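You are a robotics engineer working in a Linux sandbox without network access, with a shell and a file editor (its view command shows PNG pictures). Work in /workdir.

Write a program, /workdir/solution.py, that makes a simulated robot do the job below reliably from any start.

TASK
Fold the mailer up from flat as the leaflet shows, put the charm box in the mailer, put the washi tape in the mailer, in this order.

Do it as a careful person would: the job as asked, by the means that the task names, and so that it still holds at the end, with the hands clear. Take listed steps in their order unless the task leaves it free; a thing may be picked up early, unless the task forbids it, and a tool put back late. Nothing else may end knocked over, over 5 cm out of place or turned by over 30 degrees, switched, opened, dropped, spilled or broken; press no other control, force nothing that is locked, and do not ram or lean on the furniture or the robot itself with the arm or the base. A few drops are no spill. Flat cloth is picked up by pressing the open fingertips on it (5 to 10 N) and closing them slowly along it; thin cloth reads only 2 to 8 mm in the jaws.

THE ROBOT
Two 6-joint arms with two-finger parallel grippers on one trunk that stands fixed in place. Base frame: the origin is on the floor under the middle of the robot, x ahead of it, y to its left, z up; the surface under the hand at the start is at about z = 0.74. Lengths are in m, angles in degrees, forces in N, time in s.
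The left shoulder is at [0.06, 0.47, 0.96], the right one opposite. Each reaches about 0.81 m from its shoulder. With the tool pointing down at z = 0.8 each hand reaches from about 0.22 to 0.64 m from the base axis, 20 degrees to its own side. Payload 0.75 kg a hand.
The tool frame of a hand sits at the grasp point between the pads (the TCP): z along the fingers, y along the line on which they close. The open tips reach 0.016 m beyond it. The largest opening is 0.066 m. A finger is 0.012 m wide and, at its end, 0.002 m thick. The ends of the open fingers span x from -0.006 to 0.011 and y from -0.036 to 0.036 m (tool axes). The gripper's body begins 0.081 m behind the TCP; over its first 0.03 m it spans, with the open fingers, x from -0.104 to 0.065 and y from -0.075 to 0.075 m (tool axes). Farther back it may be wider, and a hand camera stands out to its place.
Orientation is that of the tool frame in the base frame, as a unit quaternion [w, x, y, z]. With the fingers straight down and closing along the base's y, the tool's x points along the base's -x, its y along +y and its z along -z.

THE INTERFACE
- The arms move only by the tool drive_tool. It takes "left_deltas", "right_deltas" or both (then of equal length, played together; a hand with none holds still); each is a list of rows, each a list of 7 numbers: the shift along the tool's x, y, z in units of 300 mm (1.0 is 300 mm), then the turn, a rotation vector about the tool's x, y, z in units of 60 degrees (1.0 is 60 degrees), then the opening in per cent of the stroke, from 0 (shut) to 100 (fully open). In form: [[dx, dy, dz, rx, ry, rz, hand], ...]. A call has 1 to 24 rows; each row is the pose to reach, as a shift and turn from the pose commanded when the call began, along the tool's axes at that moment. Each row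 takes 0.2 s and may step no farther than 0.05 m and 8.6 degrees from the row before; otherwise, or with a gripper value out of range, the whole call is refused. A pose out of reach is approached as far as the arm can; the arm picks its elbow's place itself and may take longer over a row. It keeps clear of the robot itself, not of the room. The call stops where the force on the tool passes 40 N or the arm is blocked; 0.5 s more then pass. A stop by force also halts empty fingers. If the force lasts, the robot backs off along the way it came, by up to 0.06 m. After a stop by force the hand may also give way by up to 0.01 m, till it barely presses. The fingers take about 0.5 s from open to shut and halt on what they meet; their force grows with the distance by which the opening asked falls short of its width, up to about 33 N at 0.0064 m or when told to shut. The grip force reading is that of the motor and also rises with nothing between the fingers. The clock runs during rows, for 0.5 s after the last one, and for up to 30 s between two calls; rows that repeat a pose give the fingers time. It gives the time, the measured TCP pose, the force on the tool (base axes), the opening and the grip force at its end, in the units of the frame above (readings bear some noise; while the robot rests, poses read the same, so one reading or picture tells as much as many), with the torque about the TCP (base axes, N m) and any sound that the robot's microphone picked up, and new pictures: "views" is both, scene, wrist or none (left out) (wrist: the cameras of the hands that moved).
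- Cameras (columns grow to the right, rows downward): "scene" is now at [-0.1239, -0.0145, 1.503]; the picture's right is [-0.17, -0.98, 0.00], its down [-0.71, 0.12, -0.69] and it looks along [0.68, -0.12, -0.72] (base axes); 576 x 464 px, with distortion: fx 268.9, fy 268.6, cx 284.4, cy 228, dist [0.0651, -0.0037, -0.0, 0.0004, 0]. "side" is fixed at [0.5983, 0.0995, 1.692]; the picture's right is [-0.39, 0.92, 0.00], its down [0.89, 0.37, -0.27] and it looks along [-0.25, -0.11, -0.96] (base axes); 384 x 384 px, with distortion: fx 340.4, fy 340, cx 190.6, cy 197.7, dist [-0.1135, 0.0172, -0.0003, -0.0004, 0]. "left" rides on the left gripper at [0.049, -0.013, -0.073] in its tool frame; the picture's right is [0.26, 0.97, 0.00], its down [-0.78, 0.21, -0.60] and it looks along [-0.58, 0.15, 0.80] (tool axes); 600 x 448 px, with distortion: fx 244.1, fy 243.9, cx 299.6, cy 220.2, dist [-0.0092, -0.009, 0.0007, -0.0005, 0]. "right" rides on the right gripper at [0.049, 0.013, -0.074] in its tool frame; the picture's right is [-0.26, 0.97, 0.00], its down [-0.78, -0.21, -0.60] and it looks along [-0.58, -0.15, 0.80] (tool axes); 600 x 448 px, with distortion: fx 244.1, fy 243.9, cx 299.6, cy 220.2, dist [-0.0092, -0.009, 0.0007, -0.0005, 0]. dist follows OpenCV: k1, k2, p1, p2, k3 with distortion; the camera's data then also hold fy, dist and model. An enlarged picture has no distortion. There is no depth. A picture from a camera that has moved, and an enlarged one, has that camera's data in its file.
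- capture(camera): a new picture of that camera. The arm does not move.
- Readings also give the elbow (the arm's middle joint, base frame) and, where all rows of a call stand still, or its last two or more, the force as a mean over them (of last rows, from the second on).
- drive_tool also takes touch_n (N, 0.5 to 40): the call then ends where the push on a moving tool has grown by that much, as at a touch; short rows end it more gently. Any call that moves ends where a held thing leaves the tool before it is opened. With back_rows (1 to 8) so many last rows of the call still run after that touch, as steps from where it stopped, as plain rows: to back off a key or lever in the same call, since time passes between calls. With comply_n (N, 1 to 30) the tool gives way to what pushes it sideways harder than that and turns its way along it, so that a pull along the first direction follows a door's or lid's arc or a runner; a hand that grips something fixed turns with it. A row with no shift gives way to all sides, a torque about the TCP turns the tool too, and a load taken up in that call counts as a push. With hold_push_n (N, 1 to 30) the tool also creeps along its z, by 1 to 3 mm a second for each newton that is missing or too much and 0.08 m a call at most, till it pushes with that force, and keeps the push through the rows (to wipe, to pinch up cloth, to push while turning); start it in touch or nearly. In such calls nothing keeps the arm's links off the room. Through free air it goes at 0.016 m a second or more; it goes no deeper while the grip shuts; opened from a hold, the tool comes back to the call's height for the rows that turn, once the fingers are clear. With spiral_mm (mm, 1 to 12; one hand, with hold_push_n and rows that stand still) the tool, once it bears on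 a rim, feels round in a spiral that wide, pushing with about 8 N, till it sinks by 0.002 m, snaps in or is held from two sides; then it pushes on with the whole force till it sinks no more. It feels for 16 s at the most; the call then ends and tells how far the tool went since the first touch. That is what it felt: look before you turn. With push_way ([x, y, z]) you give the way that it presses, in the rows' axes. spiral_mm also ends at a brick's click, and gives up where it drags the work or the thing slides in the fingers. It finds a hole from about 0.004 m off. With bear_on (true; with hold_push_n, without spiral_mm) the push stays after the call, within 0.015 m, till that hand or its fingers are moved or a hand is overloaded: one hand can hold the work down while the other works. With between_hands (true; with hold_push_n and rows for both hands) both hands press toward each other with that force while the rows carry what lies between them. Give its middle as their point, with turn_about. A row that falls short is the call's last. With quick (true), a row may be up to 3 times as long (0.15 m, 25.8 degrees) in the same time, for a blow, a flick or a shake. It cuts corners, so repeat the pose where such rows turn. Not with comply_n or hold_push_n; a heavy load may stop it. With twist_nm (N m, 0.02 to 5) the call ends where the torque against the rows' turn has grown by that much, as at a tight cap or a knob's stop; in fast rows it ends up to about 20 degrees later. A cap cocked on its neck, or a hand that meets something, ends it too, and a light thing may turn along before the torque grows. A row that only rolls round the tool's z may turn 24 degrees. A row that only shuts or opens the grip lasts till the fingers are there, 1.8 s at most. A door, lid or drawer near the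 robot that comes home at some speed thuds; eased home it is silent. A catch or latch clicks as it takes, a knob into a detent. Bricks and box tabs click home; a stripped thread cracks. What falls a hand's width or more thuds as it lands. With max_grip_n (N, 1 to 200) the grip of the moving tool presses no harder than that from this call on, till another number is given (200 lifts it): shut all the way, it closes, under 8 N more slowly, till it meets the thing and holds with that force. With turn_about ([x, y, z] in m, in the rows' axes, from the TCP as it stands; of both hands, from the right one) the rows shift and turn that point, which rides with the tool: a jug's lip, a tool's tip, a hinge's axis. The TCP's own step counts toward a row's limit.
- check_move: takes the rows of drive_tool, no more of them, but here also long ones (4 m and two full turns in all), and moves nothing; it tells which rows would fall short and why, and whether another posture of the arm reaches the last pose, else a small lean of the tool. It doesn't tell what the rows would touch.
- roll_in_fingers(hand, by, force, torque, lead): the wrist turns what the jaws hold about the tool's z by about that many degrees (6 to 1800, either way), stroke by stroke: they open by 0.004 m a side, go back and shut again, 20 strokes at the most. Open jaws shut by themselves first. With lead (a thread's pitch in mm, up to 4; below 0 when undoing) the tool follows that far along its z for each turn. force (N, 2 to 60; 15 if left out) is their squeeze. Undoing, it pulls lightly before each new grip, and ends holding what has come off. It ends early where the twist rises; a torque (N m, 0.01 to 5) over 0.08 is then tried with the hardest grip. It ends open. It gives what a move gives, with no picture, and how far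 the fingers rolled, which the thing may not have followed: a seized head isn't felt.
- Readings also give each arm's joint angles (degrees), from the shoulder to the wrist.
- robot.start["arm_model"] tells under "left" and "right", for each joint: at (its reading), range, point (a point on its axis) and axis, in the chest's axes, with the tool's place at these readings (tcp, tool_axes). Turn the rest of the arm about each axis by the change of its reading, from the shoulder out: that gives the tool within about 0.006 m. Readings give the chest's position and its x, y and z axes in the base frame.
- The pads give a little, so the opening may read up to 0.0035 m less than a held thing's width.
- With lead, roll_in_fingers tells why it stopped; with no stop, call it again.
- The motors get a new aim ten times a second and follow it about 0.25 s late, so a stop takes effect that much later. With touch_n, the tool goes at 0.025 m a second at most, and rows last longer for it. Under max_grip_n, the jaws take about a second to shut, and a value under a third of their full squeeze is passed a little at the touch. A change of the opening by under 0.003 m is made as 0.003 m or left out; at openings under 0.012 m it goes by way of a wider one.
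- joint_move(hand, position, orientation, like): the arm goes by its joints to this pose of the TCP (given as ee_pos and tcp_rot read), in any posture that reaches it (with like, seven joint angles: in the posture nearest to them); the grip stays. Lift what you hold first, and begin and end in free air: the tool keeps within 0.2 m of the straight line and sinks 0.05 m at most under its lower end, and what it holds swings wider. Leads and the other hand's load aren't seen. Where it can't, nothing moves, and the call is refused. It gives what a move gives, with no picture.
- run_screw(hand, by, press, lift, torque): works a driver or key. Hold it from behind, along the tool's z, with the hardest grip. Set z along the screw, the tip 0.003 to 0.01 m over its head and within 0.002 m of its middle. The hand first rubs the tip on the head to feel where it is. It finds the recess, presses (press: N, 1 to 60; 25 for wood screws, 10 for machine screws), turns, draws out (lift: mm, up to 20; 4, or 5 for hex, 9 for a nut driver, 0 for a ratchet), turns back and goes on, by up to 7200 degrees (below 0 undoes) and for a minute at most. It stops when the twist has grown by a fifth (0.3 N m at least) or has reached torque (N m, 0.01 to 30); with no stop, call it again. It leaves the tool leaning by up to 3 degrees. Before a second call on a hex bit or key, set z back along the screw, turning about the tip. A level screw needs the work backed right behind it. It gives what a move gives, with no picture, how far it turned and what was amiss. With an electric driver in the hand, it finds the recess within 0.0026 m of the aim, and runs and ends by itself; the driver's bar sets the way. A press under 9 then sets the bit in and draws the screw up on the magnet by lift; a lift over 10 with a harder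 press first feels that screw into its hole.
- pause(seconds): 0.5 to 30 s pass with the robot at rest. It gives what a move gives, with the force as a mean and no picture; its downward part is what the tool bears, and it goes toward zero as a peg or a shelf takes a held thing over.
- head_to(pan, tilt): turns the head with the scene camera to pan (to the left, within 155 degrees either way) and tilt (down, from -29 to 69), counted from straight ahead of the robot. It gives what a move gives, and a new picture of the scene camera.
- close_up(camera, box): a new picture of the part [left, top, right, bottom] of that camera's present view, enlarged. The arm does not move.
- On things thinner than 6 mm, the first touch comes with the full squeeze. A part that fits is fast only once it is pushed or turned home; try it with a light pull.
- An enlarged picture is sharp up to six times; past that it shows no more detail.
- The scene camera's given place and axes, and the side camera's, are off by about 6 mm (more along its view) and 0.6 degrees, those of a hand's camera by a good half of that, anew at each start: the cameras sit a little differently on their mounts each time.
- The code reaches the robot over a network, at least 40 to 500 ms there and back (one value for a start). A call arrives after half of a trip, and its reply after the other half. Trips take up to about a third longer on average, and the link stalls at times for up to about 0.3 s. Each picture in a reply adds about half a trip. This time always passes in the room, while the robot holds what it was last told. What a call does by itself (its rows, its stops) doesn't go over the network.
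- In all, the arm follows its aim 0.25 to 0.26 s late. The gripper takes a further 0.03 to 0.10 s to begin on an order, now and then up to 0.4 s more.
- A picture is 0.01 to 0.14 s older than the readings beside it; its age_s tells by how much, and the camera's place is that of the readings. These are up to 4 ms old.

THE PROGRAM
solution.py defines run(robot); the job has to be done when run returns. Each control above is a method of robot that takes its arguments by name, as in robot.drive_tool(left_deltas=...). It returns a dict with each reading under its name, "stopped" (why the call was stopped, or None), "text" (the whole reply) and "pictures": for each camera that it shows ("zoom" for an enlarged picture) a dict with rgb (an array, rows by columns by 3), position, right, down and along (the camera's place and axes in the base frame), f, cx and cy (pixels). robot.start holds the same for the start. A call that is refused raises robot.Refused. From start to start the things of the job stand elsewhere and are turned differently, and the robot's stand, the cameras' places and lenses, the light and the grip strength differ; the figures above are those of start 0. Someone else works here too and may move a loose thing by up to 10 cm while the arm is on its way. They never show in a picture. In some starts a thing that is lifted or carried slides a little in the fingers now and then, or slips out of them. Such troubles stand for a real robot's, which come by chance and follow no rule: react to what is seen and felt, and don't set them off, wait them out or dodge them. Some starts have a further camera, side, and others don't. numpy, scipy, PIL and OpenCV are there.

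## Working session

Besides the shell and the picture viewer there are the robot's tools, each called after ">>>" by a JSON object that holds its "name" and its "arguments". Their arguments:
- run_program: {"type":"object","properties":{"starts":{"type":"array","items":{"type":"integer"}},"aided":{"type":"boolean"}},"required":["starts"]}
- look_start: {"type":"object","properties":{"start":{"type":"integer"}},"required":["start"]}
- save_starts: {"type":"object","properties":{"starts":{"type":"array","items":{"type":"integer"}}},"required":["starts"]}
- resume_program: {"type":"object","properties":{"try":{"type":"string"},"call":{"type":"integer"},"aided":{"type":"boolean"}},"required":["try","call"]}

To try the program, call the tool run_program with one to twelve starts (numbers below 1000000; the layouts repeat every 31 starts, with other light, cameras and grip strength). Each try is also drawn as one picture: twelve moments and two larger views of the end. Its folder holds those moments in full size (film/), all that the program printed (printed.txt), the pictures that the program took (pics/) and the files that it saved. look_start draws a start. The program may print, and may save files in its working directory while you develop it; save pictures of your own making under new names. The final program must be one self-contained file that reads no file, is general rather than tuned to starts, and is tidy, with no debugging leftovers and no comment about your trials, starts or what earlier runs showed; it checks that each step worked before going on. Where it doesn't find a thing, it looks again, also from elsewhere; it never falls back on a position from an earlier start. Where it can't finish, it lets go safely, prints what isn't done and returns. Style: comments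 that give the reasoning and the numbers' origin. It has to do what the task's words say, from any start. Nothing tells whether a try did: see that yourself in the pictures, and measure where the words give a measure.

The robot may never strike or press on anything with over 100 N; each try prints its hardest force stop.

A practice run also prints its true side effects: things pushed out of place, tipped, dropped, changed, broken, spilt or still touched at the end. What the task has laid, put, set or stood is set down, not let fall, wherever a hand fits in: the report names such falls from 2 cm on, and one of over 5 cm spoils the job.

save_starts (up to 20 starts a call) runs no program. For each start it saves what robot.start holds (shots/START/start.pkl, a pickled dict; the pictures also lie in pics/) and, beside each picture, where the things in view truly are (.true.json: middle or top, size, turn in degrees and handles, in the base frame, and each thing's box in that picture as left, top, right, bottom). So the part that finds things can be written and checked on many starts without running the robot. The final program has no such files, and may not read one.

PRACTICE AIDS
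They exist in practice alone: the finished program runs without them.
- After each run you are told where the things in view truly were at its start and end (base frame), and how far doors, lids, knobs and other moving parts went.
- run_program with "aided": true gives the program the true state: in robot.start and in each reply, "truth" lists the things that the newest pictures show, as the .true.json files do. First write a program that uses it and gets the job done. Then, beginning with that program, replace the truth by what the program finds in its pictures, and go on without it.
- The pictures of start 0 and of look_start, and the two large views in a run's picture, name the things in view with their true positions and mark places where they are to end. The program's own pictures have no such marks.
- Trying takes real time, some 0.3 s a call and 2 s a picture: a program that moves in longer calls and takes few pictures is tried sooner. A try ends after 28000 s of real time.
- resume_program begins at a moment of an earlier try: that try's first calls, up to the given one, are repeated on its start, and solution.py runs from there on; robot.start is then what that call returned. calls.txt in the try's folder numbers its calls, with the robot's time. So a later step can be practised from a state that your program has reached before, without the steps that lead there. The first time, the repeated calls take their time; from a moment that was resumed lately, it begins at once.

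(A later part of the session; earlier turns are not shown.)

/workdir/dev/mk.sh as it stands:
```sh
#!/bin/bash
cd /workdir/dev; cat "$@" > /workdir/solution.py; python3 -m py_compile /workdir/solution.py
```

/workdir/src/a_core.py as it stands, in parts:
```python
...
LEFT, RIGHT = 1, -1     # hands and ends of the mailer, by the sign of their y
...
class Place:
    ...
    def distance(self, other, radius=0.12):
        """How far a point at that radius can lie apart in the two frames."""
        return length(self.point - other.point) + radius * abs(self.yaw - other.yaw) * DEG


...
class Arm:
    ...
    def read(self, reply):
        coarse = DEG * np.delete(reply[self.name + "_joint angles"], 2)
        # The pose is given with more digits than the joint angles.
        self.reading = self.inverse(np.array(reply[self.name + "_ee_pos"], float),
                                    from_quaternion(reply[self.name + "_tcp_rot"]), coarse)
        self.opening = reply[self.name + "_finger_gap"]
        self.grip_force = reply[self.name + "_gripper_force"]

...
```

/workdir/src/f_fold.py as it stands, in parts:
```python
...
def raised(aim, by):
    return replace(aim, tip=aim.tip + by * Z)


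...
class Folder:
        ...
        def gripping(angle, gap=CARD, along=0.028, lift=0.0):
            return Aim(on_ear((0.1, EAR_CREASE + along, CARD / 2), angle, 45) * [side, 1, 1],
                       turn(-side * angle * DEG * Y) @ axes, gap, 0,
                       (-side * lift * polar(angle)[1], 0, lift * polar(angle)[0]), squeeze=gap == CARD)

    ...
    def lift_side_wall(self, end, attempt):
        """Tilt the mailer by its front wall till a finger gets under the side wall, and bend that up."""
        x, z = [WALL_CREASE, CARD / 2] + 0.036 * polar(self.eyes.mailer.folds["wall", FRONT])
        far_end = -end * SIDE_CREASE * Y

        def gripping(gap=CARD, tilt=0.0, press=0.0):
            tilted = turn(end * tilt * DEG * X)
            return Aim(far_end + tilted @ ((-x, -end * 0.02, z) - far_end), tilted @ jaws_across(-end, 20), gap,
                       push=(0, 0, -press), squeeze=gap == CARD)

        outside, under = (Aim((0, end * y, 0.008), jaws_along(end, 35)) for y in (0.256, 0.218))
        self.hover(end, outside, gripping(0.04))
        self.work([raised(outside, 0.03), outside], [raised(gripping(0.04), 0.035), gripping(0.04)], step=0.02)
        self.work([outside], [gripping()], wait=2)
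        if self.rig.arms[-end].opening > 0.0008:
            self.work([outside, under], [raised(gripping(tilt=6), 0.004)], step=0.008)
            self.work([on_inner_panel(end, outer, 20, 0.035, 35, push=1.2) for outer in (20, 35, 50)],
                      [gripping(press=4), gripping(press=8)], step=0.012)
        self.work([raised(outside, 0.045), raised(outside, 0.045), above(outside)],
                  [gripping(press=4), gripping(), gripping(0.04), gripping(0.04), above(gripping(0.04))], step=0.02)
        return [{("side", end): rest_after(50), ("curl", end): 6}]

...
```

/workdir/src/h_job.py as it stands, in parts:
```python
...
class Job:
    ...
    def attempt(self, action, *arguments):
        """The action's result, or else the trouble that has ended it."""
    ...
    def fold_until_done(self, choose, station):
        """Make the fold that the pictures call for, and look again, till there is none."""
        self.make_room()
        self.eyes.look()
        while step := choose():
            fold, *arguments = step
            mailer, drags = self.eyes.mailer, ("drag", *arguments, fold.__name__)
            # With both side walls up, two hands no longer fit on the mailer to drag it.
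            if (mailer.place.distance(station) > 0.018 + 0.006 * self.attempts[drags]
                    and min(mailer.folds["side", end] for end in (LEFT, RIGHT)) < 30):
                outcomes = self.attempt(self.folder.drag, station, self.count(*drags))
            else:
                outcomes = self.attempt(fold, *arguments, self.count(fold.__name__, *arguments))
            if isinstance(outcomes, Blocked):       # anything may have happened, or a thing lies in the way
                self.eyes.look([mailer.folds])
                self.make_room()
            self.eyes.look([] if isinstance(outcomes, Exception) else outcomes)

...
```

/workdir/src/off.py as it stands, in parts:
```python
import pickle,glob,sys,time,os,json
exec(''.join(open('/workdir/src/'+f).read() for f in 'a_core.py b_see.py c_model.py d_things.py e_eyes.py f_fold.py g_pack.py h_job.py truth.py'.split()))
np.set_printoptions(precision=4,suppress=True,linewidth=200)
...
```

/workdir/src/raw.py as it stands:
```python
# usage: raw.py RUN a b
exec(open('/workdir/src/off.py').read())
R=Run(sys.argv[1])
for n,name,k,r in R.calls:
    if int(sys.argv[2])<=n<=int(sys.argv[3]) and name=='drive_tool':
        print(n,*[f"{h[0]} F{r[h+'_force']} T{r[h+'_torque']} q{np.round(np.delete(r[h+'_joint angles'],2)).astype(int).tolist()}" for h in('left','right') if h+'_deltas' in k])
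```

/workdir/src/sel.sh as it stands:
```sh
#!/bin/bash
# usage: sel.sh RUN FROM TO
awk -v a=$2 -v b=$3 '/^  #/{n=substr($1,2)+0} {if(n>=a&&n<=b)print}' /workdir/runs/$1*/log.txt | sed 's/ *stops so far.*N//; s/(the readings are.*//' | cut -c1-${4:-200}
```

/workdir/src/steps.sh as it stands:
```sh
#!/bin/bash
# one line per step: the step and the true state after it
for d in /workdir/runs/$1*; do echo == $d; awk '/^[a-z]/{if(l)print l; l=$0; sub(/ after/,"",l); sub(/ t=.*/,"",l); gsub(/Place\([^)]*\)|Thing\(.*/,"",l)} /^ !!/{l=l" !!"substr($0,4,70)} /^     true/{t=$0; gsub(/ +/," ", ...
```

```bash
cd /workdir/src; ./sel.sh 069_start11 0 400 200 | awk '/^lift_side/{on=1} /^roll/{on=0; print} on'; ./steps.sh 069
```

```text
lift_side_wall [1, 0] after #254 t=612.0
  #255 t=618 16r L(1 257 112) e(1 1 2) g0.0/17.9 F4 R(-64 -23 109) e(2 -3 -1) g40.0/0.1 F7  87 89 | 92 91 92 92 | 0 0 0 0 rim 0/0 @467,6,-9 
 conf #256 (463.0 3.8 -9.4) wrong 0.000 cpu 0.0 err(-3.6 -2.0 -0.2)
  #257 t=620 6r L(-1 256 7) e(-1 0 -1) g0.0/17.7 F5 R(-66 -19 36) e(1 1 -2) g40.0/0.1 F2  87 89 | 92 91 92 92 | 0 0 0 0 rim 0/0 @467,6,-9 
  #258 t=622 6r L(0 256 6) e(0 0 -2) g0.0/18.0 F5 R(-66 -20 34) e(0 0 -3) g2.1/23.3 F4  87 90 | 92 91 92 92 | 0 -0 0 0 rim 0/0 @467,5,-9 
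  #259 t=624 7r L(4 231 6) e(4 13 -2) g0.0/17.7 F8 R(-66 -27 45) e(1 -2 -6) g2.1/23.0 F5  87 90 | 92 91 92 92 | 1 3 0 2 rim 0/1 @467,1,-10 
  #260 t=627 10r L(1 166 87) e(1 1 -1) g0.0/17.8 F3 R(-64 -25 34) e(3 -5 -4) g2.1/23.2 F14  87 92 | 92 91 92 92 | 50 1 19 2 rim 10/1 @469,0,-9 
  #261 t=631 15r L(4 257 112) e(4 1 2) g0.0/17.8 F5 R(-67 -20 109) e(-0 -0 -1) g39.8/0.1 F3  87 90 | 92 91 92 92 | 21 1 2 2 rim 1/1 @470,2,-10 
  #262 t=635 17r L(-2 201 138) e(-2 1 -2) g66.0/0.0 F6 R(-1 -198 139) e(-1 2 -1) g64.6/0.1 F7  nan 90 | 92 91 92 92 | 21 1 2 2 rim 1/1 @470,2,-10 
 LOOK #263 (466.6 0.2 -9.8) wrong 0.002 cpu 2.8 err(-3.5 -1.8 -0.3)
     est    87   90 |  93   91   93   93 |  20    0    4    2
     true  nan   90 |  92   91   92   92 |  21    1    2    2
roll_side_wall [1, 0] after #263 t=635.2
lift_side_wall [-1, 0] after #279 t=676.0
  #280 t=687 16r L(-67 20 110) e(-0 -0 0) g39.1/0.1 F8 R(-3 -256 108) e(-3 -0 -2) g0.0/18.2 F1  88 90 | 90 91 90 92 | 90 0 179 2 rim 80/1 @470,2,-10 
 conf #281 (466.6 0.2 -9.8) wrong 0.003 cpu 0.0 err(-3.8 -2.2 0.0)
  #282 t=689 6r L(-68 18 37) e(-1 -2 -0) g39.1/0.0 F3 R(3 -256 9) e(3 0 1) g0.0/18.4 F4  88 90 | 90 91 90 92 | 90 0 179 2 rim 80/1 @470,2,-10 
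  #283 t=691 6r L(-68 18 35) e(-2 -2 -2) g2.1/23.1 F5 R(3 -256 9) e(3 0 1) g0.0/18.4 F4  88 90 | 90 91 90 92 | 90 0 179 2 rim 80/1 @470,2,-10 
  #284 t=694 7r L(-65 29 48) e(1 4 -3) g2.1/23.0 F8 R(7 -224 8) e(7 -6 0) g0.0/18.3 F6  88 90 | 90 91 90 92 | 90 1 179 2 rim 80/1 @474,10,-9 
  #285 t=696 10r L(-65 27 35) e(2 7 -2) g2.1/22.6 F13 R(4 -166 92) e(4 -0 4) g0.0/18.2 F4  88 90 | 90 91 90 92 | 90 49 179 18 rim 80/9 @475,11,-10 
  #286 t=700 15r L(-65 21 108) e(2 1 -2) g40.0/0.0 F4 R(0 -257 111) e(0 -1 1) g0.0/18.0 F4  88 90 | 90 91 90 92 | 90 20 179 2 rim 80/1 @475,10,-10 
  #287 t=704 17r L(-0 199 141) e(-0 -1 1) g66.0/0.0 F7 R(1 -199 140) e(1 1 0) g66.0/0.1 F2  nan 90 | 90 91 90 92 | 90 20 179 2 rim 80/1 @475,10,-10 
 LOOK #288 (472.0 8.6 -9.8) wrong 0.001 cpu 3.5 err(-3.1 -1.4 -0.3)
     est    89   90 |  92   90   93   90 |  91   18  185    4
     true  nan   90 |  90   91   90   92 |  90   20  179    2
drag [Place(x=0.457, y=0, yaw=-6), 0] after #288 t=704.4
  #289 t=711 6r L(-1 69 100) e(-1 -1 -0) g0.0/18.6 F8 R(-0 -150 99) e(-0 -0 -1) g0.0/17.9 F5  88 90 | 90 91 90 92 | 90 20 179 2 rim 80/1 @475,10,-10 
 conf #290 (472.0 8.6 -9.4) wrong 0.000 cpu 0.0 err(-3.2 -1.4 0.1)
  #291 t=712 3r L(-1 69 20) e(-1 -1 -0) g0.0/18.0 F2 R(-3 -152 20) e(-3 -2 -0) g0.0/18.3 F3  88 90 | 90 91 90 92 | 90 14 179 2 rim 80/1 @475,10,-10 
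  #292 t=714 2r L(-2 64 9) e(-2 -6 3) g0.0/17.8 F2 R(-4 -151 6) e(-4 -1 1) g0.0/18.4 F8  88 90 | 90 90 90 92 | 90 -0 179 2 rim 80/1 @475,12,-10 
  #293 t=715 2r L(-3 64 5) e(-3 -6 -1) g0.0/18.2 F9 R(-3 -150 6) e(-3 0 0) g0.0/17.9 F12  88 90 | 90 90 90 92 | 90 -0 179 2 rim 80/1 @475,13,-9 
  #294 t=716 3r L(-22 60 5) e(2 5 -0) g0.0/18.0 F9 R(-11 -160 6) e(-6 4 1) g0.0/18.4 F7  88 90 | 90 90 90 92 | 90 -0 179 2 rim 80/1 @461,10,-7 
  #295 t=718 5r L(-17 59 99) e(1 0 -1) g0.0/17.5 F3 R(-4 -160 100) e(-1 1 -0) g0.0/18.5 F3  88 90 | 90 90 90 92 | 90 8 179 2 rim 80/1 @460,10,-6 
  #296 t=720 7r L(1 200 140) e(1 -0 -0) g66.0/0.1 F7 R(-2 -199 139) e(-2 1 -1) g66.0/0.0 F6  88 nan | 90 90 90 92 | 90 8 179 2 rim 80/1 @460,10,-6 
 LOOK #297 (456.4 8.2 -6.0) wrong 0.000 cpu 1.3 err(-3.3 -1.7 -0.4)
     est    89   90 |  92   91   93   92 |  90    8  185    1
     true   88  nan |  90   90   90   92 |  90    8  179    2
lift_side_wall [-1, 1] after #297 t=720.1
  #298 t=726 16r L(-68 21 111) e(-1 1 1) g40.0/0.1 F7 R(-1 -256 109) e(-1 -0 -1) g0.0/18.1 F2  88 90 | 90 90 90 92 | 90 8 179 2 rim 80/1 @460,10,-6 
 conf #299 (456.4 8.2 -6.0) wrong 0.000 cpu 0.0 err(-3.2 -1.6 -0.4)
  #300 t=729 6r L(-67 20 38) e(-0 -0 0) g40.0/0.1 F3 R(3 -256 10) e(3 -0 2) g0.0/17.8 F3  88 90 | 90 nan 90 92 | 90 8 179 2 rim 80/1 @460,10,-6 
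  #301 t=731 6r L(-67 19 37) e(-1 -1 -0) g2.1/23.2 F5 R(3 -256 9) e(3 0 1) g0.0/18.2 F4  88 90 | 90 nan 90 92 | 90 8 179 2 rim 80/1 @461,10,-6 
  #302 t=733 7r L(-67 27 48) e(-0 3 -3) g2.1/22.7 F6 R(6 -222 8) e(6 -4 0) g0.0/17.8 F6  88 90 | 90 90 90 92 | 90 9 179 2 rim 80/1 @461,15,-5 
  #303 t=736 10r L(-65 25 37) e(1 5 -1) g2.1/23.3 F14 R(2 -167 90) e(2 -2 2) g0.0/18.1 F4  88 90 | 90 90 90 92 | 90 52 179 15 rim 80/8 @463,15,-6 
  #304 t=740 15r L(-67 20 109) e(-1 0 -1) g40.0/0.2 F3 R(0 -257 111) e(0 -1 1) g0.0/18.0 F4  88 90 | 90 90 90 92 | 90 22 179 2 rim 80/1 @463,14,-6 
  #305 t=744 17r L(-0 198 140) e(-0 -2 0) g63.9/0.1 F6 R(2 -199 140) e(2 1 0) g66.0/0.0 F3  nan 90 | 90 90 90 92 | 90 22 179 2 rim 80/1 @463,14,-6 
 LOOK #306 (460.4 13.2 -6.0) wrong 0.001 cpu 3.0 err(-2.6 -0.9 -0.2)
     est    90   90 |  92   90   93   91 |  91   20  185    4
     true  nan   90 |  90   90   90   92 |  90   22  179    2
roll_side_wall [-1, 0] after #306 t=744.0
== /workdir/runs/069_start11
 -> nan 89 | 92 91 92 92 | 0 0 0 0
lift_side_wall [1, 0] #254 -> nan 90 | 92 91 92 92 | 21 1 2 2
roll_side_wall [1, 0] #263 CLICK -> nan 90 | 90 91 90 92 | 90 0 179 2
lift_side_wall [-1, 0] #279 -> nan 90 | 90 91 90 92 | 90 20 179 2
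drag [, 0] #288 -> 88 nan | 90 90 90 92 | 90 8 179 2
lift_side_wall [-1, 1] #297 -> nan 90 | 90 90 90 92 | 90 22 179 2
roll_side_wall [-1, 0] #306 CLICK -> nan 90 | 90 90 90 90 | 90 90 179 179
```

```bash
cd /workdir/src; python3 - <<'E'
s=open('f_fold.py').read()
s=s.replace("for y in (0.256, 0.218))","for y in (0.256, 0.222))")
s=s.replace("[raised(gripping(tilt=6), 0.004)]","[raised(gripping(tilt=6), 0.008 + 0.002 * attempt)]")
open('f_fold.py','w').write(s)
s=open('h_job.py').read()
old=s[s.index("            # With both side walls up, two"):s.index("                outcomes = self.attempt(self.folder.drag")]
s=s.replace(old,'''            sides = [mailer.folds["side", end] for end in (LEFT, RIGHT)]
            # A drag presses a lifted side wall flat again, and with both up two hands don't fit on the mailer.
            slack = 0.018 + 0.006 * self.attempts[drags] + 0.02 * any(12 <= side < 30 for side in sides)
            if mailer.place.distance(station) > slack and min(sides) < 30:
''')
open('h_job.py','w').write(s)
E
python3 raw.py 068_start11 163 168; ./sel.sh 068_start11 165 168 230; python3 raw.py 068_start10 168 171;  ./sel.sh 068_start10 168 171 230; echo; python3 raw.py 068_start12 100 200 | head -0; grep -n "fold_wall \[-1" ../runs/068_start12/log.txt
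```

```text
163 l F[4.6, -4.2, -1.4] T[0.03, 0.06, -0.08] q[50, 21, 104, 22, 30, -58] r F[-4.1, -3.9, 0.2] T[-0.05, -0.07, 0.08] q[38, 36, 83, 38, 36, 22]
165 l F[-1.6, 1.8, 3.8] T[0.02, 0.01, 0.01] q[50, 34, 107, 38, 16, -76] r F[0.5, 0.1, 19.0] T[0.22, 0.22, -0.04] q[38, 48, 83, 50, 26, 6]
166 l F[-9.1, 1.3, 5.5] T[-0.06, 0.14, 0.08] q[40, 46, 73, 29, 48, -67] r F[2.3, 0.1, 15.2] T[0.22, -0.03, -0.12] q[38, 48, 83, 50, 26, 7]
167 l F[2.1, 0.2, 3.6] T[0.07, 0.05, -0.1] q[39, 50, 66, 27, 51, -68] r F[0.7, 0.1, -0.2] T[0.03, -0.03, 0.05] q[38, 48, 82, 49, 27, 8]
168 l F[0.4, -0.6, -3.4] T[-0.04, -0.04, -0.04] q[37, 40, 66, 24, 61, -64]
  #165 t=387 11r L(-121 42 12) e(-3 2 -2) g44.9/0.2 F4 R(15 -49 4) e(0 1 1) g0.0/18.8 F19  89 16 | -39 -39 9 1 | 0 0 1 0 rim 1/0 @468,6,-6 
  #166 t=391 15r L(-21 36 45) e(-2 -4 0) g45.3/1.7 F11 R(15 -49 4) e(0 1 1) g0.0/18.1 F15  89 122 | -39 -39 1 0 | -0 1 1 0 rim 1/0 @469,6,-7 
  #167 t=394 11r L(-3 35 34) e(-8 -5 10) g44.9/0.6 F4 R(17 -46 8) e(2 4 5) g0.0/0.1 F1  89 144 | -38 -38 -22 -21 | 0 1 1 0 rim 1/0 @472,6,-8 stopped in row 8 (right hand): the force on the tool passed its limit at 40
 !! fold_wall: Blocked stopped in row 8 (right hand): the force on the tool passed its limit at 40 N 
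withdraw [] after #167 t=393.6
  #168 t=396 8r L(-5 54 127) e(-1 3 -3) g57.0/0.2 F3  88 75 | -30 -38 -2 -6 | -0 0 1 0 rim 1/0 @500,7,-13 
168 l F[0.2, -0.2, 2.2] T[0.05, 0.1, -0.05] q[50, 33, 107, 39, 18, -78] r F[0.6, 1.5, 18.9] T[0.27, 0.01, -0.12] q[38, 47, 85, 51, 27, 5]
169 l F[-8.2, 1.9, 4.6] T[-0.09, 0.13, 0.14] q[39, 44, 74, 31, 50, -71] r F[2.2, 1.1, 19.4] T[0.31, -0.11, -0.2] q[38, 47, 85, 52, 27, 4]
170 l F[1.7, -1.1, 3.0] T[0.06, 0.01, -0.09] q[38, 49, 68, 29, 52, -72] r F[-0.1, 0.4, 0.0] T[-0.01, 0.03, 0.05] q[38, 47, 85, 52, 27, 5]
171 l F[0.2, 0.4, -2.9] T[-0.1, -0.06, -0.08] q[37, 38, 69, 26, 62, -68]
  #168 t=401 11r L(-121 40 13) e(-2 0 -2) g44.1/0.1 F2 R(15 -49 4) e(0 1 1) g0.0/17.4 F19  89 20 | -39 -39 10 1 | 0 0 1 0 rim 1/0 @460,5,-6 
  #169 t=405 15r L(-19 35 46) e(0 -5 1) g44.8/1.3 F10 R(15 -49 4) e(-0 1 1) g0.0/17.3 F20  89 119 | -39 -39 2 0 | 0 1 1 0 rim 1/0 @460,5,-6 
  #170 t=407 11r L(-3 36 34) e(-8 -4 10) g44.1/0.2 F4 R(16 -47 7) e(1 3 4) g0.0/0.0 F0  89 140 | -39 -39 -12 -10 | 0 1 1 0 rim 1/0 @462,4,-7 stopped in row 7 (right hand): the force on the tool passed its limit at 40
 !! fold_wall: Blocked stopped in row 7 (right hand): the force on the tool passed its limit at 40 N 
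withdraw [] after #170 t=406.8
  #171 t=409 8r L(-3 54 126) e(-0 1 -4) g56.2/0.1 F3  89 72 | -30 -39 -0 -0 | -0 0 1 0 rim 1/0 @497,-5,-13 

201:fold_wall [-1, 0] after #159 t=343.5Traceback (most recent call last):
  File "/workdir/src/raw.py", line 6, in <module>
    print(n,*[f"{h[0]} F{r[h+'_force']} T{r[h+'_torque']} q{np.round(np.delete(r[h+'_joint angles'],2)).astype(int).tolist()}" for h in('left','right') if h+'_deltas' in k])
    ~~~~~^^^^^^^^^^^^^^^^^^^^^^^^^^^^^^^^^^^^^^^^^^^^^^^^^^^^^^^^^^^^^^^^^^^^^^^^^^^^^^^^^^^^^^^^^^^^^^^^^^^^^^^^^^^^^^^^^^^^^^^^^^^^^^^^^^^^^^^^^^^^^^^^^^^^^^^^^^^^^^^^^^^^
BrokenPipeError: [Errno 32] Broken pipe
```

```bash
cd /workdir/src; for r in 067_start2 067_start3 067_start4 067_start6 067_start7 067_start8 068_start7 068_start10 068_start11 068_start12 068_start13 068_start14; do echo == $r; awk '/^lift_ear/{on=1; printf "%s %s %s: ", $2,$3,$5; n=0; next} /^[a-z]/{on=0} on&&/^  #/{n++; if($3=="5r"||$3=="1r"||$3=="6r"){match($0,/e\([^)]*\) g5[0-9.]*\/[0-9.]* F[0-9]*/); s=substr($0,RSTART,RLENGTH); printf "%s | ", s}} on&&/^     true/{t=$0; gsub(/ +/," ",t); split(t,a,"|"); print " ->" a[2]}' ../runs/$r*/log.txt; done | sed 's/ g5[0-9.]*\// /g' | cut -c1-130
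```

```text
== 067_start2
[1, 0] #40: e(1 1 -0) 4.6 F14 |  -> 19 0 0 0 
[-1, 0] #103: e(0 3 0) 3.5 F19 | e(1 3 0) 5.6 F21 |  -> -40 -40 20 1 
== 067_start3
[1, 0] #54: e(0 3 0) 2.7 F17 | e(1 2 0) 6.2 F17 |  -> 19 0 0 0 
[-1, 0] #118: e(2 2 -0) 4.1 F17 |  -> -38 -38 21 1 
== 067_start4
[1, 0] #54: e(3 2 1) 4.7 F16 |  -> 18 0 0 0 
[-1, 0] #117: e(1 2 1) 3.9 F13 | e(1 2 1) 5.3 F15 |  -> -38 -38 21 1 
== 067_start6
[1, 0] #63: e(-0 -1 2) 1.8 F12 | e(-0 -2 2) 4.4 F15 |  -> 20 0 0 0 
[-1, 0] #127: e(2 -2 1) 3.1 F16 | e(2 -2 1) 4.7 F16 |  -> -39 -39 20 1 
== 067_start7
[1, 0] #54: e(2 2 2) 3.4 F18 | e(2 -1 2) 3.1 F18 | e(2 -2 2) 5.4 F18 |  -> 20 0 0 0 
[-1, 0] #119: e(1 3 1) 3.5 F18 | e(2 0 1) 2.8 F19 | e(2 -1 1) 4.3 F19 |  -> -39 -39 20 1 
== 067_start8
[1, 0] #49: e(2 0 1) 3.2 F18 | e(3 -1 1) 4.5 F16 |  -> 19 0 0 0 
[-1, 0] #113: e(1 3 1) 3.6 F22 | e(1 1 1) 4.1 F19 |  -> -38 -38 18 1 
== 068_start7
[1, 0] #54: e(2 2 2) 2.6 F18 | e(2 -1 2) 4.7 F20 |  -> 19 0 0 0 
[-1, 0] #118: e(2 4 1) 4.4 F23 |  -> -38 -38 19 1 
== 068_start10
[1, 0] #54: e(-0 -2 -3) 4.3 F10 |  -> 9 0 0 0 
[1, 1] #63: e(-1 -4 -3) 2.4 F10 | e(-0 -4 -2) 4.7 F13 |  -> 24 0 0 0 
[-1, 0] #139: e(0 1 -2) 4.1 F16 |  -> -39 -39 22 1 
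== 068_start11
[1, 0] #54: e(1 1 1) 4.0 F14 |  -> 10 0 0 0 
[1, 1] #63: e(-0 -2 1) 3.6 F13 | e(-0 -2 1) 3.5 F17 | e(-0 -2 1) 5.5 F19 |  -> 26 0 0 0 
[-1, 0] #135: e(1 3 1) 3.6 F21 | e(1 2 1) 4.4 F19 |  -> -39 -39 21 1 
== 068_start12
[1, 0] #54: e(2 -0 -0) 2.0 F13 | e(2 -1 0) 4.6 F15 |  -> 21 0 0 0 
[-1, 0] #132: e(1 1 -1) 2.7 F15 | e(1 -1 -1) 5.6 F15 |  -> -38 -38 21 1 
== 068_start13
[1, 0] #54: e(1 4 1) 3.4 F17 | e(1 0 1) 3.6 F16 | e(2 -1 1) 4.3 F15 |  -> 19 0 0 0 
[-1, 0] #119: e(1 6 0) 4.4 F20 |  -> -39 -39 18 1 
== 068_start14
[1, 0] #54: e(1 2 2) 3.8 F18 | e(1 2 2) 4.1 F19 |  -> 19 0 0 0 
[-1, 0] #118: e(1 4 1) 4.1 F23 |  -> -37 -37 10 1 
[-1, 1] #127: e(2 4 1) 4.0 F21 |  -> -37 -37 23 1 
```

```bash
cd /workdir/src; cat b_see.py; sed -n 60,200p c_model.py
```

```text
# ---------------------------------------------------------------- pictures

class View:
    """A picture without distortion, and where its camera truly was."""

    def __init__(self, picture, error, arm=None):
        self.lens = np.array([[picture["f"], 0, picture["cx"]],
                              [0, picture.get("fy", picture["f"]), picture["cy"]], [0, 0, 1.0]])
        rgb = np.ascontiguousarray(picture["rgb"], np.uint8)
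        if picture.get("dist") is not None:
            rgb = cv2.undistort(rgb, self.lens, np.array(picture["dist"], float))
        self.rgb = cv2.GaussianBlur(rgb.astype(np.float32), (0, 0), 0.7)
        self.size = np.array(rgb.shape[1::-1])
        red, green, blue = self.rgb.transpose(2, 0, 1)
        self.brightness = (red + green + blue) / 3
        # In any light this is about 0.4 on the card, 0 on the robot and -0.15 on the table.
        self.teal = (green + blue - 2 * red) / (3 * self.brightness + 20)
        self.arm, self.reading = arm, arm and arm.reading
        tcp, tool = arm.forward(arm.reading) if arm else (np.zeros(3), np.eye(3))
        self.given_origin = tool.T @ (np.array(picture["position"], float) - tcp)
        self.given_axes = tool.T @ np.column_stack([picture["right"], picture["down"], picture["along"]])
        self.locate(error)

    def locate(self, error):
        """Place the camera, given the shift and turn by which it sits off on its mount."""
        self.tcp, self.tool = self.arm.forward(self.reading + self.arm.offset) if self.arm else (0, np.eye(3))
        self.origin = self.tcp + self.tool @ (self.given_origin + error[:3])
        self.axes = self.tool @ turn(error[3:]) @ self.given_axes

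    def project(self, points):
        seen = (np.asarray(points) - self.origin) @ self.axes @ self.lens.T
        return seen[..., :2] / np.maximum(seen[..., 2:], 1e-3)

    def on_level(self, pixels, height):
        """The points that these pixels show at that height over the table, and their depths."""
        rays = np.c_[pixels, np.ones(len(pixels))] @ np.linalg.inv(self.lens).T @ self.axes.T
        depth = (TABLE + height - self.origin[2]) / np.minimum(rays[:, 2], -0.02)
        return self.origin + rays * depth[:, None], depth

    def robot_mask(self):
        """The robot: a fifth as bright as the table, colourless, and broader than a card's edge."""
        dark = (self.brightness < 0.45 * np.percentile(self.brightness, 85)) & (self.teal < 0.15)
        return without_slivers(dark, 5)

    def tint(self):
        """How much bluer and how much greener than the bare table each pixel is (log ratios to red)."""
        logs = np.log(cv2.GaussianBlur(self.rgb, (0, 0), 1) + 4)
        tint = logs[..., [2, 1]] - logs[..., :1]
        rows, columns = np.nonzero((self.teal < 0.05) & ~grow(self.robot_mask(), 3))
        x, y, _ = self.on_level(np.c_[columns, rows], 0)[0].T
        on_table = (np.abs(x - 0.48) < 0.2) & (np.abs(y) < 0.55)
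        if on_table.sum() > 1000:
            rows, columns = rows[on_table], columns[on_table]
        return (tint - np.median(tint[rows, columns], axis=0)).transpose(2, 0, 1)

    def card_border(self, place, count):
        """Points, finer than a pixel, where the flat blank ends other than behind the robot."""
        _, labels = cv2.connectedComponents((self.teal > 0.25).astype(np.uint8))
        rows, columns = np.nonzero(labels)
        at = np.abs(place.from_base(self.on_level(np.c_[columns, rows], CARD)[0]))
        # Patches that lie mostly beside the blank are the leaflet's drawings.
        on_blank = np.bincount(labels[rows, columns], np.where((at[:, 0] < 0.135) & (at[:, 1] < 0.25), 1, -2), 1) > 0
        usable = grow(on_blank[labels], 3) & ~grow(self.robot_mask(), 4)
        level = self.teal - 0.08        # a pixel that is half card and half table
        points = []
        for dx, dy in ((1, 0), (0, 1)):
            here, there = level[:-1, :-1], level[dy:level.shape[0] - 1 + dy, dx:level.shape[1] - 1 + dx]
            row, column = np.nonzero((here * there < 0) & usable[:-1, :-1])
            part = here[row, column] / (here[row, column] - there[row, column])
            points.append(np.c_[column + dx * part, row + dy * part])
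        points = np.vstack(points)
        return points[np.linspace(0, len(points) - 1, min(count, len(points))).astype(int)]


def grow(mask, pixels):
    return cv2.dilate(mask.astype(np.uint8), np.ones((2 * pixels + 1,) * 2)) > 0


def without_slivers(mask, pixels):
    return cv2.morphologyEx(mask.astype(np.uint8), cv2.MORPH_OPEN, np.ones((pixels, pixels))) > 0


def fine_pixels(pixels):
    """Pixel positions in sixteenths, as OpenCV draws them with shift=4."""
    return np.round(16 * np.clip(pixels, -1e5, 1e5)).astype(np.int32)


# ---------------------------------------------------------------- the blank

# Measured in enlarged pictures. The mailer's frame sits in the middle of its floor, with x
# towards the back wall and y towards the left end.
CARD = 0.003            # thickness
WALL_CREASE = 0.0665    # x of the creases of the long walls
WALL_HEIGHT = 0.0625
EAR_CREASE = 0.1048     # y of the creases of the ears
EAR_LENGTH = 0.0627
SIDE_CREASE = 0.1083    # y of the creases of the side walls
OUTER, RIM, INNER = 0.063, 0.0067, 0.0612   # the three panels of a side wall, from the floor out
# A quarter of the flat blank's outline, and one of the floor's slots.
QUARTER = np.array([(0.129, 0), (0.129, 0.1058), (0.127, 0.1075), (0.1248, 0.1422), (0.1113, 0.1675), (0.073, 0.1675),
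                    (0.0697, 0.1645), (0.0694, 0.107), (0.0682, 0.107), (0.068, 0.1727), (0.064, 0.1727),
                    (0.061, 0.2392), (0, 0.2392)])
SLOT = np.array([(0.021, 0.1002), (0.021, 0.1043), (0.049, 0.1043), (0.049, 0.1002), (0.021, 0.1002)])
OUTLINE = cKDTree(np.vstack([np.linspace(a, b, 2 + int(length(b - a) / 0.0003))
                             for line in (QUARTER, SLOT) for a, b in zip(line, line[1:])]))
# The corner of an open finger that the hand's camera sees against the background (tool axes).
FINGER_CORNER = np.array([0.007, 0.0328, TIP])


def outline_misfit(view, border, place, scale=1.0):
    """How many pixels each border point lies off the outline of the flat blank."""
    points, depth = view.on_level(border, CARD)
    return OUTLINE.query(scale * np.abs(place.from_base(points)[:, :2]))[0] / depth * view.lens[0, 0]


def teal_patch(view):
    """Middle and turn of the biggest teal patch, taken to lie flat; None where there is none."""
    count, labels, stats, _ = cv2.connectedComponentsWithStats((view.teal > 0.15).astype(np.uint8))
    if count < 2:
        return None
    rows, columns = np.nonzero(labels == 1 + np.argmax(stats[1:, cv2.CC_STAT_AREA]))
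    points, depth = view.on_level(np.c_[columns, rows], CARD)
    area = depth ** 3       # of a pixel on the table, up to a factor
    spread = np.cov(points[:, :2].T, aweights=area)
    return Place(*np.average(points[:, :2], axis=0, weights=area),
                 np.arctan2(-2 * spread[0, 1], spread[1, 1] - spread[0, 0]) / 2 / DEG)


def find_blank(view):
    """Place of the flat blank, or None where the teal patch has not its outline."""
    guess = teal_patch(view)
    if guess is None:
        return None
    border = view.card_border(guess, 600)

    def misfit(x):      # the scale is free, as a camera not yet calibrated may be off along its view
        return outline_misfit(view, border, Place(*x[:3]), x[3])

    x = [guess.x, guess.y, guess.yaw, 1]
    for pixels in (6, 2):
        x = least_squares(misfit, x, loss="cauchy", f_scale=pixels, x_scale=[0.01, 0.01, 3, 0.02]).x
    return Place(*x[:3]) if np.mean(misfit(x) < 3) > 0.35 and abs(x[3] - 1) < 0.08 else None


def finger_corners(views):
    """The pixels of the two finger corners: only the fingers are dark in every picture of a hand."""
    view = views[0]
    brightest = np.max([v.brightness for v in views], axis=0)
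    rows, columns = np.nonzero(brightest < 0.5 * np.percentile(brightest, 75))
    dark = np.c_[columns, rows]
    corners = []
    for finger in (-1, 1):
        corner = FINGER_CORNER * [1, finger, 1]
        tip, root = view.project(view.tcp + np.array([corner, corner + [0, 0.017 * finger, -0.026]]) @ view.tool.T)
        near = dark[np.linalg.norm(dark - tip, axis=1) < 40]
        corners.append(near[np.argmax(near @ (tip - root))] if len(near) else tip)
    return np.array(corners, float)


def calibrate(hand_views, scene_view, place):
    """Fit joint offsets, camera mounts and the blank's place to pictures of the flat blank.

    Sets the arms' values. Returns the scene camera's error, the place, and for each picture
    the share of its border that lies on the outline.
    """
    arms = [views[0].arm for views in hand_views]
    corners = [finger_corners(views) for views in hand_views]
    every = [view for views in hand_views for view in views] + [scene_view]
    borders = [view.card_border(place, 150 if view.arm else 600) for view in every]
    # The spread of the errors as the robot's data give it: joints, hand camera, scene camera.
    spread = np.r_[np.tile(np.repeat([2.5 * DEG, 0.003, 0.35 * DEG], [6, 3, 3]), 2), np.repeat([0.006, 0.6 * DEG], 3),
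                   0.05, 0.05, 10]

    def misfits(x):
        x = x * spread
        for arm, values in zip(arms, x[:24].reshape(2, 2, 6)):
            arm.offset, arm.mount = values
        for view in every:
            view.locate(view.arm.mount if view.arm else x[24:30])
        at = Place(place.x + x[30], place.y + x[31], place.yaw + x[32])
        return [outline_misfit(view, border, at) for view, border in zip(every, borders)], x[24:30], at

    def residuals(x, scale):
        # Points far off the outline (the leaflet's drawings) count little. A picture's points
        # share that posture's error of about 1.5 pixels, so together they count as a few.
        terms = [scale * np.sqrt(np.log1p((misfit / scale) ** 2)) * 0.2 for misfit in misfits(x)[0]]
        for (view, *_), seen in zip(hand_views, corners):
            due = view.project(view.tcp + FINGER_CORNER * [[1, -1, 1], [1, 1, 1]] @ view.tool.T)
            terms.append((due - seen).ravel() / 1.5)
        return np.concatenate(terms + [x])

    x = np.zeros(len(spread))
    for scale in (30, 10, 3):
        x = least_squares(residuals, x, args=(scale,), diff_step=None, ftol=1e-4, max_nfev=25).x
    misfit, scene_error, place = misfits(x)
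    return scene_error, place, [np.mean(m < 4) if len(m) else 0.0 for m in misfit]

    radius = 0.14

    def panels(self):
        """Faces and cut edges of all panels, in the mailer's frame."""
        result = [FLOOR_PANEL]
        for side in (BACK, FRONT):
            wall = self.folds["wall", side]
            result.append((about_wall_crease(WALL_PANEL[0], wall) * [side, 1, 1], WALL_PANEL[1]))
            for end in (LEFT, RIGHT):
                result.append((on_ear(EAR_PANEL[0], wall, self.folds["ear", side, end]) * [side, end, 1], EAR_PANEL[1]))
        for end in (LEFT, RIGHT):
            angles = [self.folds["side", end]] + [self.folds["curl", end] / 2] * 2
            for n, (faces, cuts) in enumerate((OUTER_PANEL, RIM_PANEL, INNER_PANEL), 1):
                result.append((on_side_wall(faces, *angles[:n]) * [1, end, 1], cuts))
        return result

    def changed(self, name, by):
        """A copy with one coordinate of the place, or one crease, changed by that much."""
        if name in self.folds:
            return self.folded({name: float(np.clip(self.folds[name] + by, *CREASES[name]))})
        return Mailer(self.place.changed(name, by), self.folds)

    def folded(self, folds):
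        return Mailer(self.place, {**self.folds, **folds})


def drawn(panels, place, view):
    """Which pixels show teal faces. The cameras look down, so high panels are drawn last."""
    mask = np.zeros(view.size[::-1], np.uint8)
    axes, eye = place.axes, place.from_base(view.origin)
    for faces, cuts in sorted(panels, key=lambda panel: panel[0][..., 2].max()):
        pixels = fine_pixels(view.project(faces @ axes.T + [place.x, place.y, TABLE]))
        for i in cuts:
            j = (i + 1) % faces.shape[1]
            cv2.fillConvexPoly(mask, pixels[[0, 0, 1, 1], [i, j, j, i]], 0, shift=4)
        upper_is_seen = (eye - faces[0, 0]) @ (faces[1, 0] - faces[0, 0]) > 0
        cv2.fillConvexPoly(mask, pixels[int(upper_is_seen)], 1, shift=4)
    return mask


def climb(score, model, creases=(), sizes=(8, 3, 1)):
    """Change place and creases, in steps of so many mm, for as long as the score grows."""
    best = score(model)
    for size in sizes:
        steps = {"x": 0.001 * size, "y": 0.001 * size, "yaw": 0.001 * size / model.radius / DEG,
                 **dict.fromkeys(creases, 2 * size)}
        better = True
        while better:
            better = False
            for name, step in steps.items():
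                for trial in (model.changed(name, step), model.changed(name, -step)):
                    value = score(trial)
                    if value > best:
                        model, best, better = trial, value, True
                        break
    return model


def variants(mailer, crease):
    """The mailer with that crease at any angle, and the panels beyond it as they are or in a usual state."""
    name, which, *_ = crease
    beyond = {"wall": [{("ear", which, end): angle for end in (LEFT, RIGHT)} for angle in (-25, 0, 90)],
              "side": [{("curl", which): angle} for angle in (10, 90, 180)]}.get(name, [])
    return [mailer] + [mailer.folded({crease: angle, **rest})
                       for angle in np.arange(*CREASES[crease], 6.0) for rest in [{}] + beyond]


def fit_mailer(views, guesses, creases=None):
    """The mailer that covers the most teal and the least table, and the share that stays wrong.

    Each guess has its place fitted. Where creases are given, they are tried through their whole
    range, and the others near their guess.
    """
    evidence = [(np.clip((view.teal - 0.08) / 0.15, -1, 1) * ~view.robot_mask()).astype(np.float32) for view in views]

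    def cover(mailer):
        panels = mailer.panels()
        return sum(seen.ravel() @ drawn(panels, mailer.place, view).ravel() for view, seen in zip(views, evidence))

    def refined(guess):
        def score(mailer):      # a crease that the pictures tell little about stays as it was guessed
            return cover(mailer) - 2 * sum(abs(mailer.folds[crease] - guess.folds[crease]) for crease in CREASES)

        mailer = climb(cover, guess, sizes=(24, 8, 3, 1))
        if creases is None:
            return mailer
        for free, sizes in ((creases, (3, 1)), (CREASES, (1, 0.4))):
            for crease in creases:
                mailer = max(variants(mailer, crease), key=score)
            mailer = climb(score, mailer, free, sizes)
        return mailer

    mailer = max(map(refined, guesses), key=cover)
    mask, seen = drawn(mailer.panels(), mailer.place, views[0]) > 0, evidence[0]
    _, patches = cv2.connectedComponents((seen > 0).astype(np.uint8))
    card = np.isin(patches, patches[mask & (seen > 0)])
    wrong = without_slivers((card & ~mask) | (mask & (seen < 0)), 4)
    return mailer, wrong.sum() / max((card & mask).sum(), 1)
```

```bash
cd /workdir/src; cat d_things.py g_pack.py; cat mk.sh
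```

```text
# ---------------------------------------------------------------- the things to pack

@dataclass(frozen=True)
class Kind:
    """Size and colour of a thing, measured in enlarged pictures."""
    name: str
    width: float
    thickness: float
    is_round: bool
    coloured: float     # how much of its thickness, from the top, differs from the table in tint
    tint: tuple         # how much bluer and greener than the table that part is


CHARM_BOX = Kind("charm box", 0.05, 0.026, False, 0.012, (0.14, 0.04))      # the lid is cream
WASHI_TAPE = Kind("washi tape", 0.044, 0.02, True, 0.02, (-0.7, -0.03))     # yellow


@dataclass
class Thing:
    """A thing that lies flat or, after a fall, stands on its edge with its faces towards its y."""
    kind: Kind
    place: Place
    on_edge: bool = False
    radius = 0.03

    @property
    def height(self):
        return self.kind.width if self.on_edge else self.kind.thickness

    @property
    def grip_width(self):
        return self.kind.thickness if self.on_edge else self.kind.width

    def changed(self, name, by):
        return replace(self, place=self.place.changed(name, by))

    def drawn(self, view, whole=False):
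        """Which pixels show its coloured part, or the whole of it."""
        kind = self.kind
        rim = polar(np.arange(0, 360, 15)).T if kind.is_round else np.array([(1, 1), (1, -1), (-1, -1), (-1, 1)])
        depth = kind.thickness if whole or self.on_edge else kind.coloured
        points = np.array([(*corner, kind.thickness / 2 - down) for corner in rim * kind.width / 2 for down in (0, depth)])
        points = self.place.to_base((points[:, [0, 2, 1]] if self.on_edge else points) + Z * self.height / 2)
        mask = np.zeros(view.size[::-1], np.uint8)
        return cv2.fillConvexPoly(mask, cv2.convexHull(fine_pixels(view.project(points))), 1, shift=4)


def bare_or_card(view, bluer, greener):
    """The bare table's tint varies by about 0.03, in shade by twice that."""
    return ((np.abs(bluer) < 0.1) & (np.abs(greener) < 0.08)) | grow(view.teal > 0.2, 3)


def find_thing(view, kind, near=None):
    """The patch of the thing's colour that is most like its outline; None where there is none."""
    bluer, greener = view.tint()
    robot = grow(without_slivers(view.robot_mask() & (bluer > -0.25), 5), 3)    # the tape's dark inside is yellow
    strength = np.where(robot | (view.teal > 0.08) | (np.abs(greener - kind.tint[1]) > 0.15), 0, bluer / kind.tint[0])
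    ground = bare_or_card(view, bluer, greener) & ~robot
    best, found = 0.75, None
    # Shade shifts the tints a little, so patches are cut out at several levels.
    for level in (0.45, 0.25, 0.7):
        coloured = without_slivers(cv2.morphologyEx((strength > level).astype(np.uint8), cv2.MORPH_CLOSE, np.ones((3, 3))), 3)
        for contour in cv2.findContours(coloured.astype(np.uint8), cv2.RETR_EXTERNAL, cv2.CHAIN_APPROX_NONE)[0]:
            x, y, _ = view.on_level(contour[:, 0].mean(0, keepdims=True), kind.thickness * 0.6)[0][0]
            if len(contour) < 40 or not (0.15 < x < 0.78 and abs(y) < 0.7) or near and near.distance(Place(x, y), 0) > 0.13:
                continue
            outline = cv2.convexHull(contour) if kind.is_round else contour     # a ring may be broken
            patch = (cv2.drawContours(np.zeros(coloured.shape, np.uint8), [outline], 0, 1, cv2.FILLED) > 0) & ~robot
            if not 0.5 < patch.sum() / max(Thing(kind, Place(x, y)).drawn(view).sum(), 1) < 2:
                continue
            # It must stand out from what is round it, and that must be table or mailer.
            band = grow(patch, 8) & ~grow(patch, 4)
            if ground[band].mean() < 0.4 or np.median(strength[patch]) - np.median(strength[band & ground]) < 0.5:
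                continue
            # The robot may hide a part of it, and so may a wall of the mailer.
            evidence = np.select([patch, robot, view.teal > 0.08], [1, 0, -0.25], -1).astype(np.float32).ravel()

            def score(thing):
                return evidence @ thing.drawn(view).ravel()

            for on_edge in (False, True):
                thing = max((Thing(kind, Place(x, y, yaw), on_edge) for yaw in range(-90, 90, 15)), key=score)
                thing = climb(score, thing, sizes=(4, 1.5, 0.5))
                likeness = score(thing) / patch.sum() - 0.06 * on_edge      # lying flat is far likelier
                if likeness > best:
                    best, found = likeness, thing
    return found


class Room:
    """Where the table is bare, but for the mailer and the movable things, in a scene picture."""
    CELL = 0.004

    def __init__(self, view, movable):
        bare = bare_or_card(view, *view.tint())
        for thing in movable:
            bare |= grow(thing.drawn(view, whole=True), 4)
        self.x, self.y = np.meshgrid(np.arange(0.2, 0.72, self.CELL), np.arange(-0.62, 0.62, self.CELL), indexing="ij")
        pixels = view.project(np.dstack([self.x, self.y, np.full_like(self.x, TABLE)])).astype(np.float32)
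        # Slivers are marks on the table. What is out of view counts as taken.
        taken = cv2.remap(without_slivers(~bare, 4).astype(np.uint8), pixels, None, cv2.INTER_NEAREST, borderValue=1)
        self.clearance = self.CELL * cv2.distanceTransform(1 - taken, cv2.DIST_L2, 5)

    def around(self, points):
        """How far these points are from the nearest obstacle or edge."""
        cells = np.round((np.asarray(points)[..., :2] - [self.x[0, 0], self.y[0, 0]]) / self.CELL).astype(int)
        cells = np.clip(cells, 0, np.array(self.x.shape) - 1)
        return self.clearance[cells[..., 0], cells[..., 1]]


# ---------------------------------------------------------------- carrying

GRIP = 12               # ample for things of some grams, and gentle on card
GRIP_HEIGHT = 0.006     # of the fingertips over what the thing stands on
OVER_WALLS = 0.088      # a lift that clears the walls by 2 cm, should the thing slide in the fingers


def gripping_axes(yaw, tilt):
    """The jaws close along the y of that yaw. A tilt about this line keeps the pads flat on the thing."""
    return turn(yaw * DEG * Z) @ turn(tilt * DEG * Y) @ DOWN


def beyond_walls(mailer, points):
    """How far points lie outside the walls of the folded mailer; below zero inside."""
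    return (np.abs(mailer.place.from_base(points)[..., :2]) - [WALL_CREASE, SIDE_CREASE - RIM / 2]).max(-1)


class Carrier:
    """Picks a thing up and sets it down."""

    def __init__(self, rig, eyes):
        self.rig, self.eyes = rig, eyes

    def elbow_room(self, room, place, yaw):
        """A cost for how near the open fingers, and less so the gripper's body, come to other things."""
        frame = Place(place.x, place.y, yaw)
        fingers = frame.to_base([(0, y, 0) for y in (-0.06, -0.045, -0.035, 0.035, 0.045, 0.06)])
        clearance = room.around(fingers)
        if self.eyes.mailer.folds["wall", BACK] > 45:
            clearance = np.minimum(clearance, np.abs(beyond_walls(self.eyes.mailer, fingers)))
        body = room.around(frame.to_base([(0.104, 0, 0), (-0.09, 0, 0), (0, 0.08, 0), (0, -0.08, 0)]))
        return 3000 * max(0, 0.025 - clearance.min()) + 3 * np.sum(body < 0.01)

    def choose_grip(self, arm, thing, goal, room, keep_yaw):
        """The yaw of the jaws at the thing and at the goal, and their tilt."""
        def strain(place, yaw, tilt):
            leeway = min(arm.leeway(place.to_base(Z * z), gripping_axes(yaw, tilt)) for z in (GRIP_HEIGHT, HOVER))
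            return 4 * max(0, 6 - leeway) + 0.03 * abs((yaw + 45 * arm.hand + 180) % 360 - 180)

        spacing = 180 if thing.on_edge else 30 if thing.kind.is_round else 90
        options = []
        for yaw in thing.place.yaw + np.arange(0, 360, spacing):
            cramped = self.elbow_room(room, thing.place, yaw)
            for goal_yaw in (yaw,) if keep_yaw else (goal.yaw, goal.yaw + 180):
                cost = cramped + keep_yaw * self.elbow_room(room, goal, yaw)
                options += [(cost + strain(thing.place, yaw, tilt) + strain(goal, goal_yaw, tilt) + 0.5 * abs(tilt),
                             yaw, goal_yaw, tilt) for tilt in range(-30, 31, 5)]
        return min(options)[1:]

    def carry(self, thing, goal, room, lift, level=0.0):
        """Take the thing, lifted by so much, to the goal, and set it down on that level.

        Into the mailer the jaws close along the goal's y; on the table the thing is not turned.
        """
        hand = LEFT if thing.place.y + goal.y > 0 else RIGHT
        arm = self.rig.arms[hand]
        yaw, goal_yaw, tilt = self.choose_grip(arm, thing, goal, room, keep_yaw=not level)

        def go(place, yaw, heights, gap, squeeze=False, swing=False, **options):
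            self.rig.move(BASE, {hand: [Aim((place.x, place.y, z), gripping_axes(yaw, tilt), gap, squeeze=squeeze, swing=swing)
                                        for z in heights]}, **options)

        def sight(place, yaw, z):
            aim = Aim((place.x, place.y, z), gripping_axes(yaw, tilt), min(STROKE, width + 0.03))
            return find_thing(self.eyes.from_hands(BASE, {hand: [aim]})[0], thing.kind, place)

        # The hand's own camera has the last word, as the thing may have been moved meanwhile.
        width = thing.grip_width
        go(thing.place, yaw, (HOVER + 0.03,), STROKE, swing=True, step=0.04)
        seen = sight(thing.place, yaw, HOVER - 0.015)
        if not seen or seen.on_edge != thing.on_edge or seen.place.distance(thing.place, 0) > 0.025:
            raise Moved(f"the {thing.kind.name} is not under the hand")
        if thing.on_edge or not thing.kind.is_round:
            yaw += (seen.place.yaw - yaw + 45) % 90 - 45
        at = seen.place
        seen = sight(at, yaw, thing.height + 0.015)
        if seen and seen.place.distance(at, 0) > 0.008:
            raise Moved(f"the {thing.kind.name} is not between the fingers")
        low = GRIP_HEIGHT + CARD * (level and beyond_walls(self.eyes.mailer, at.to_base(Z)) < 0)
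        go(at, yaw, (low,), min(STROKE, width + 0.03), step=0.012)
        go(at, yaw, (low,), width, squeeze=True, wait=5, max_grip_n=GRIP)
        if abs(arm.opening - width) > 0.007:
            raise Moved(f"the fingers have missed the {thing.kind.name}")
        try:
            go(at, yaw, (low + 0.01, low + lift), width, squeeze=True, carrying=True, step=0.02)
            go(goal, goal_yaw, (low + lift,), width, squeeze=True, swing=bool(level), carrying=True)
            if level:
                self.eyes.confirm(0.01)
            go(goal, goal_yaw, (level + GRIP_HEIGHT + 0.01, level + GRIP_HEIGHT - 0.001), width, squeeze=True,
               carrying=True, step=0.012, wait=2)
            if abs(arm.opening - width) > 0.007:
                raise Moved(f"the {thing.kind.name} has slipped out")
        except (Blocked, Moved):
            if arm.opening > width - 0.007:     # still held: back to where it stood, rather than let it fall
                here = Place(*arm.fingertip()[:2])
                go(here, goal_yaw if here.distance(goal, 0) < here.distance(at, 0) else yaw, (low + lift,), width, squeeze=True)
                go(at, yaw, (low + lift,), width, squeeze=True, swing=True)
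                go(at, yaw, (low,), width, squeeze=True, step=0.012, wait=2)
            raise
        go(goal, goal_yaw, (level + GRIP_HEIGHT,), width + 0.011, wait=3, max_grip_n=200)
        go(goal, goal_yaw, (thing.height + 0.01, HOVER + 0.02), width + 0.011, step=0.02)
#!/bin/bash
cd /workdir/src; cat "$@" > /workdir/solution.py; python3 -m py_compile /workdir/solution.py
```

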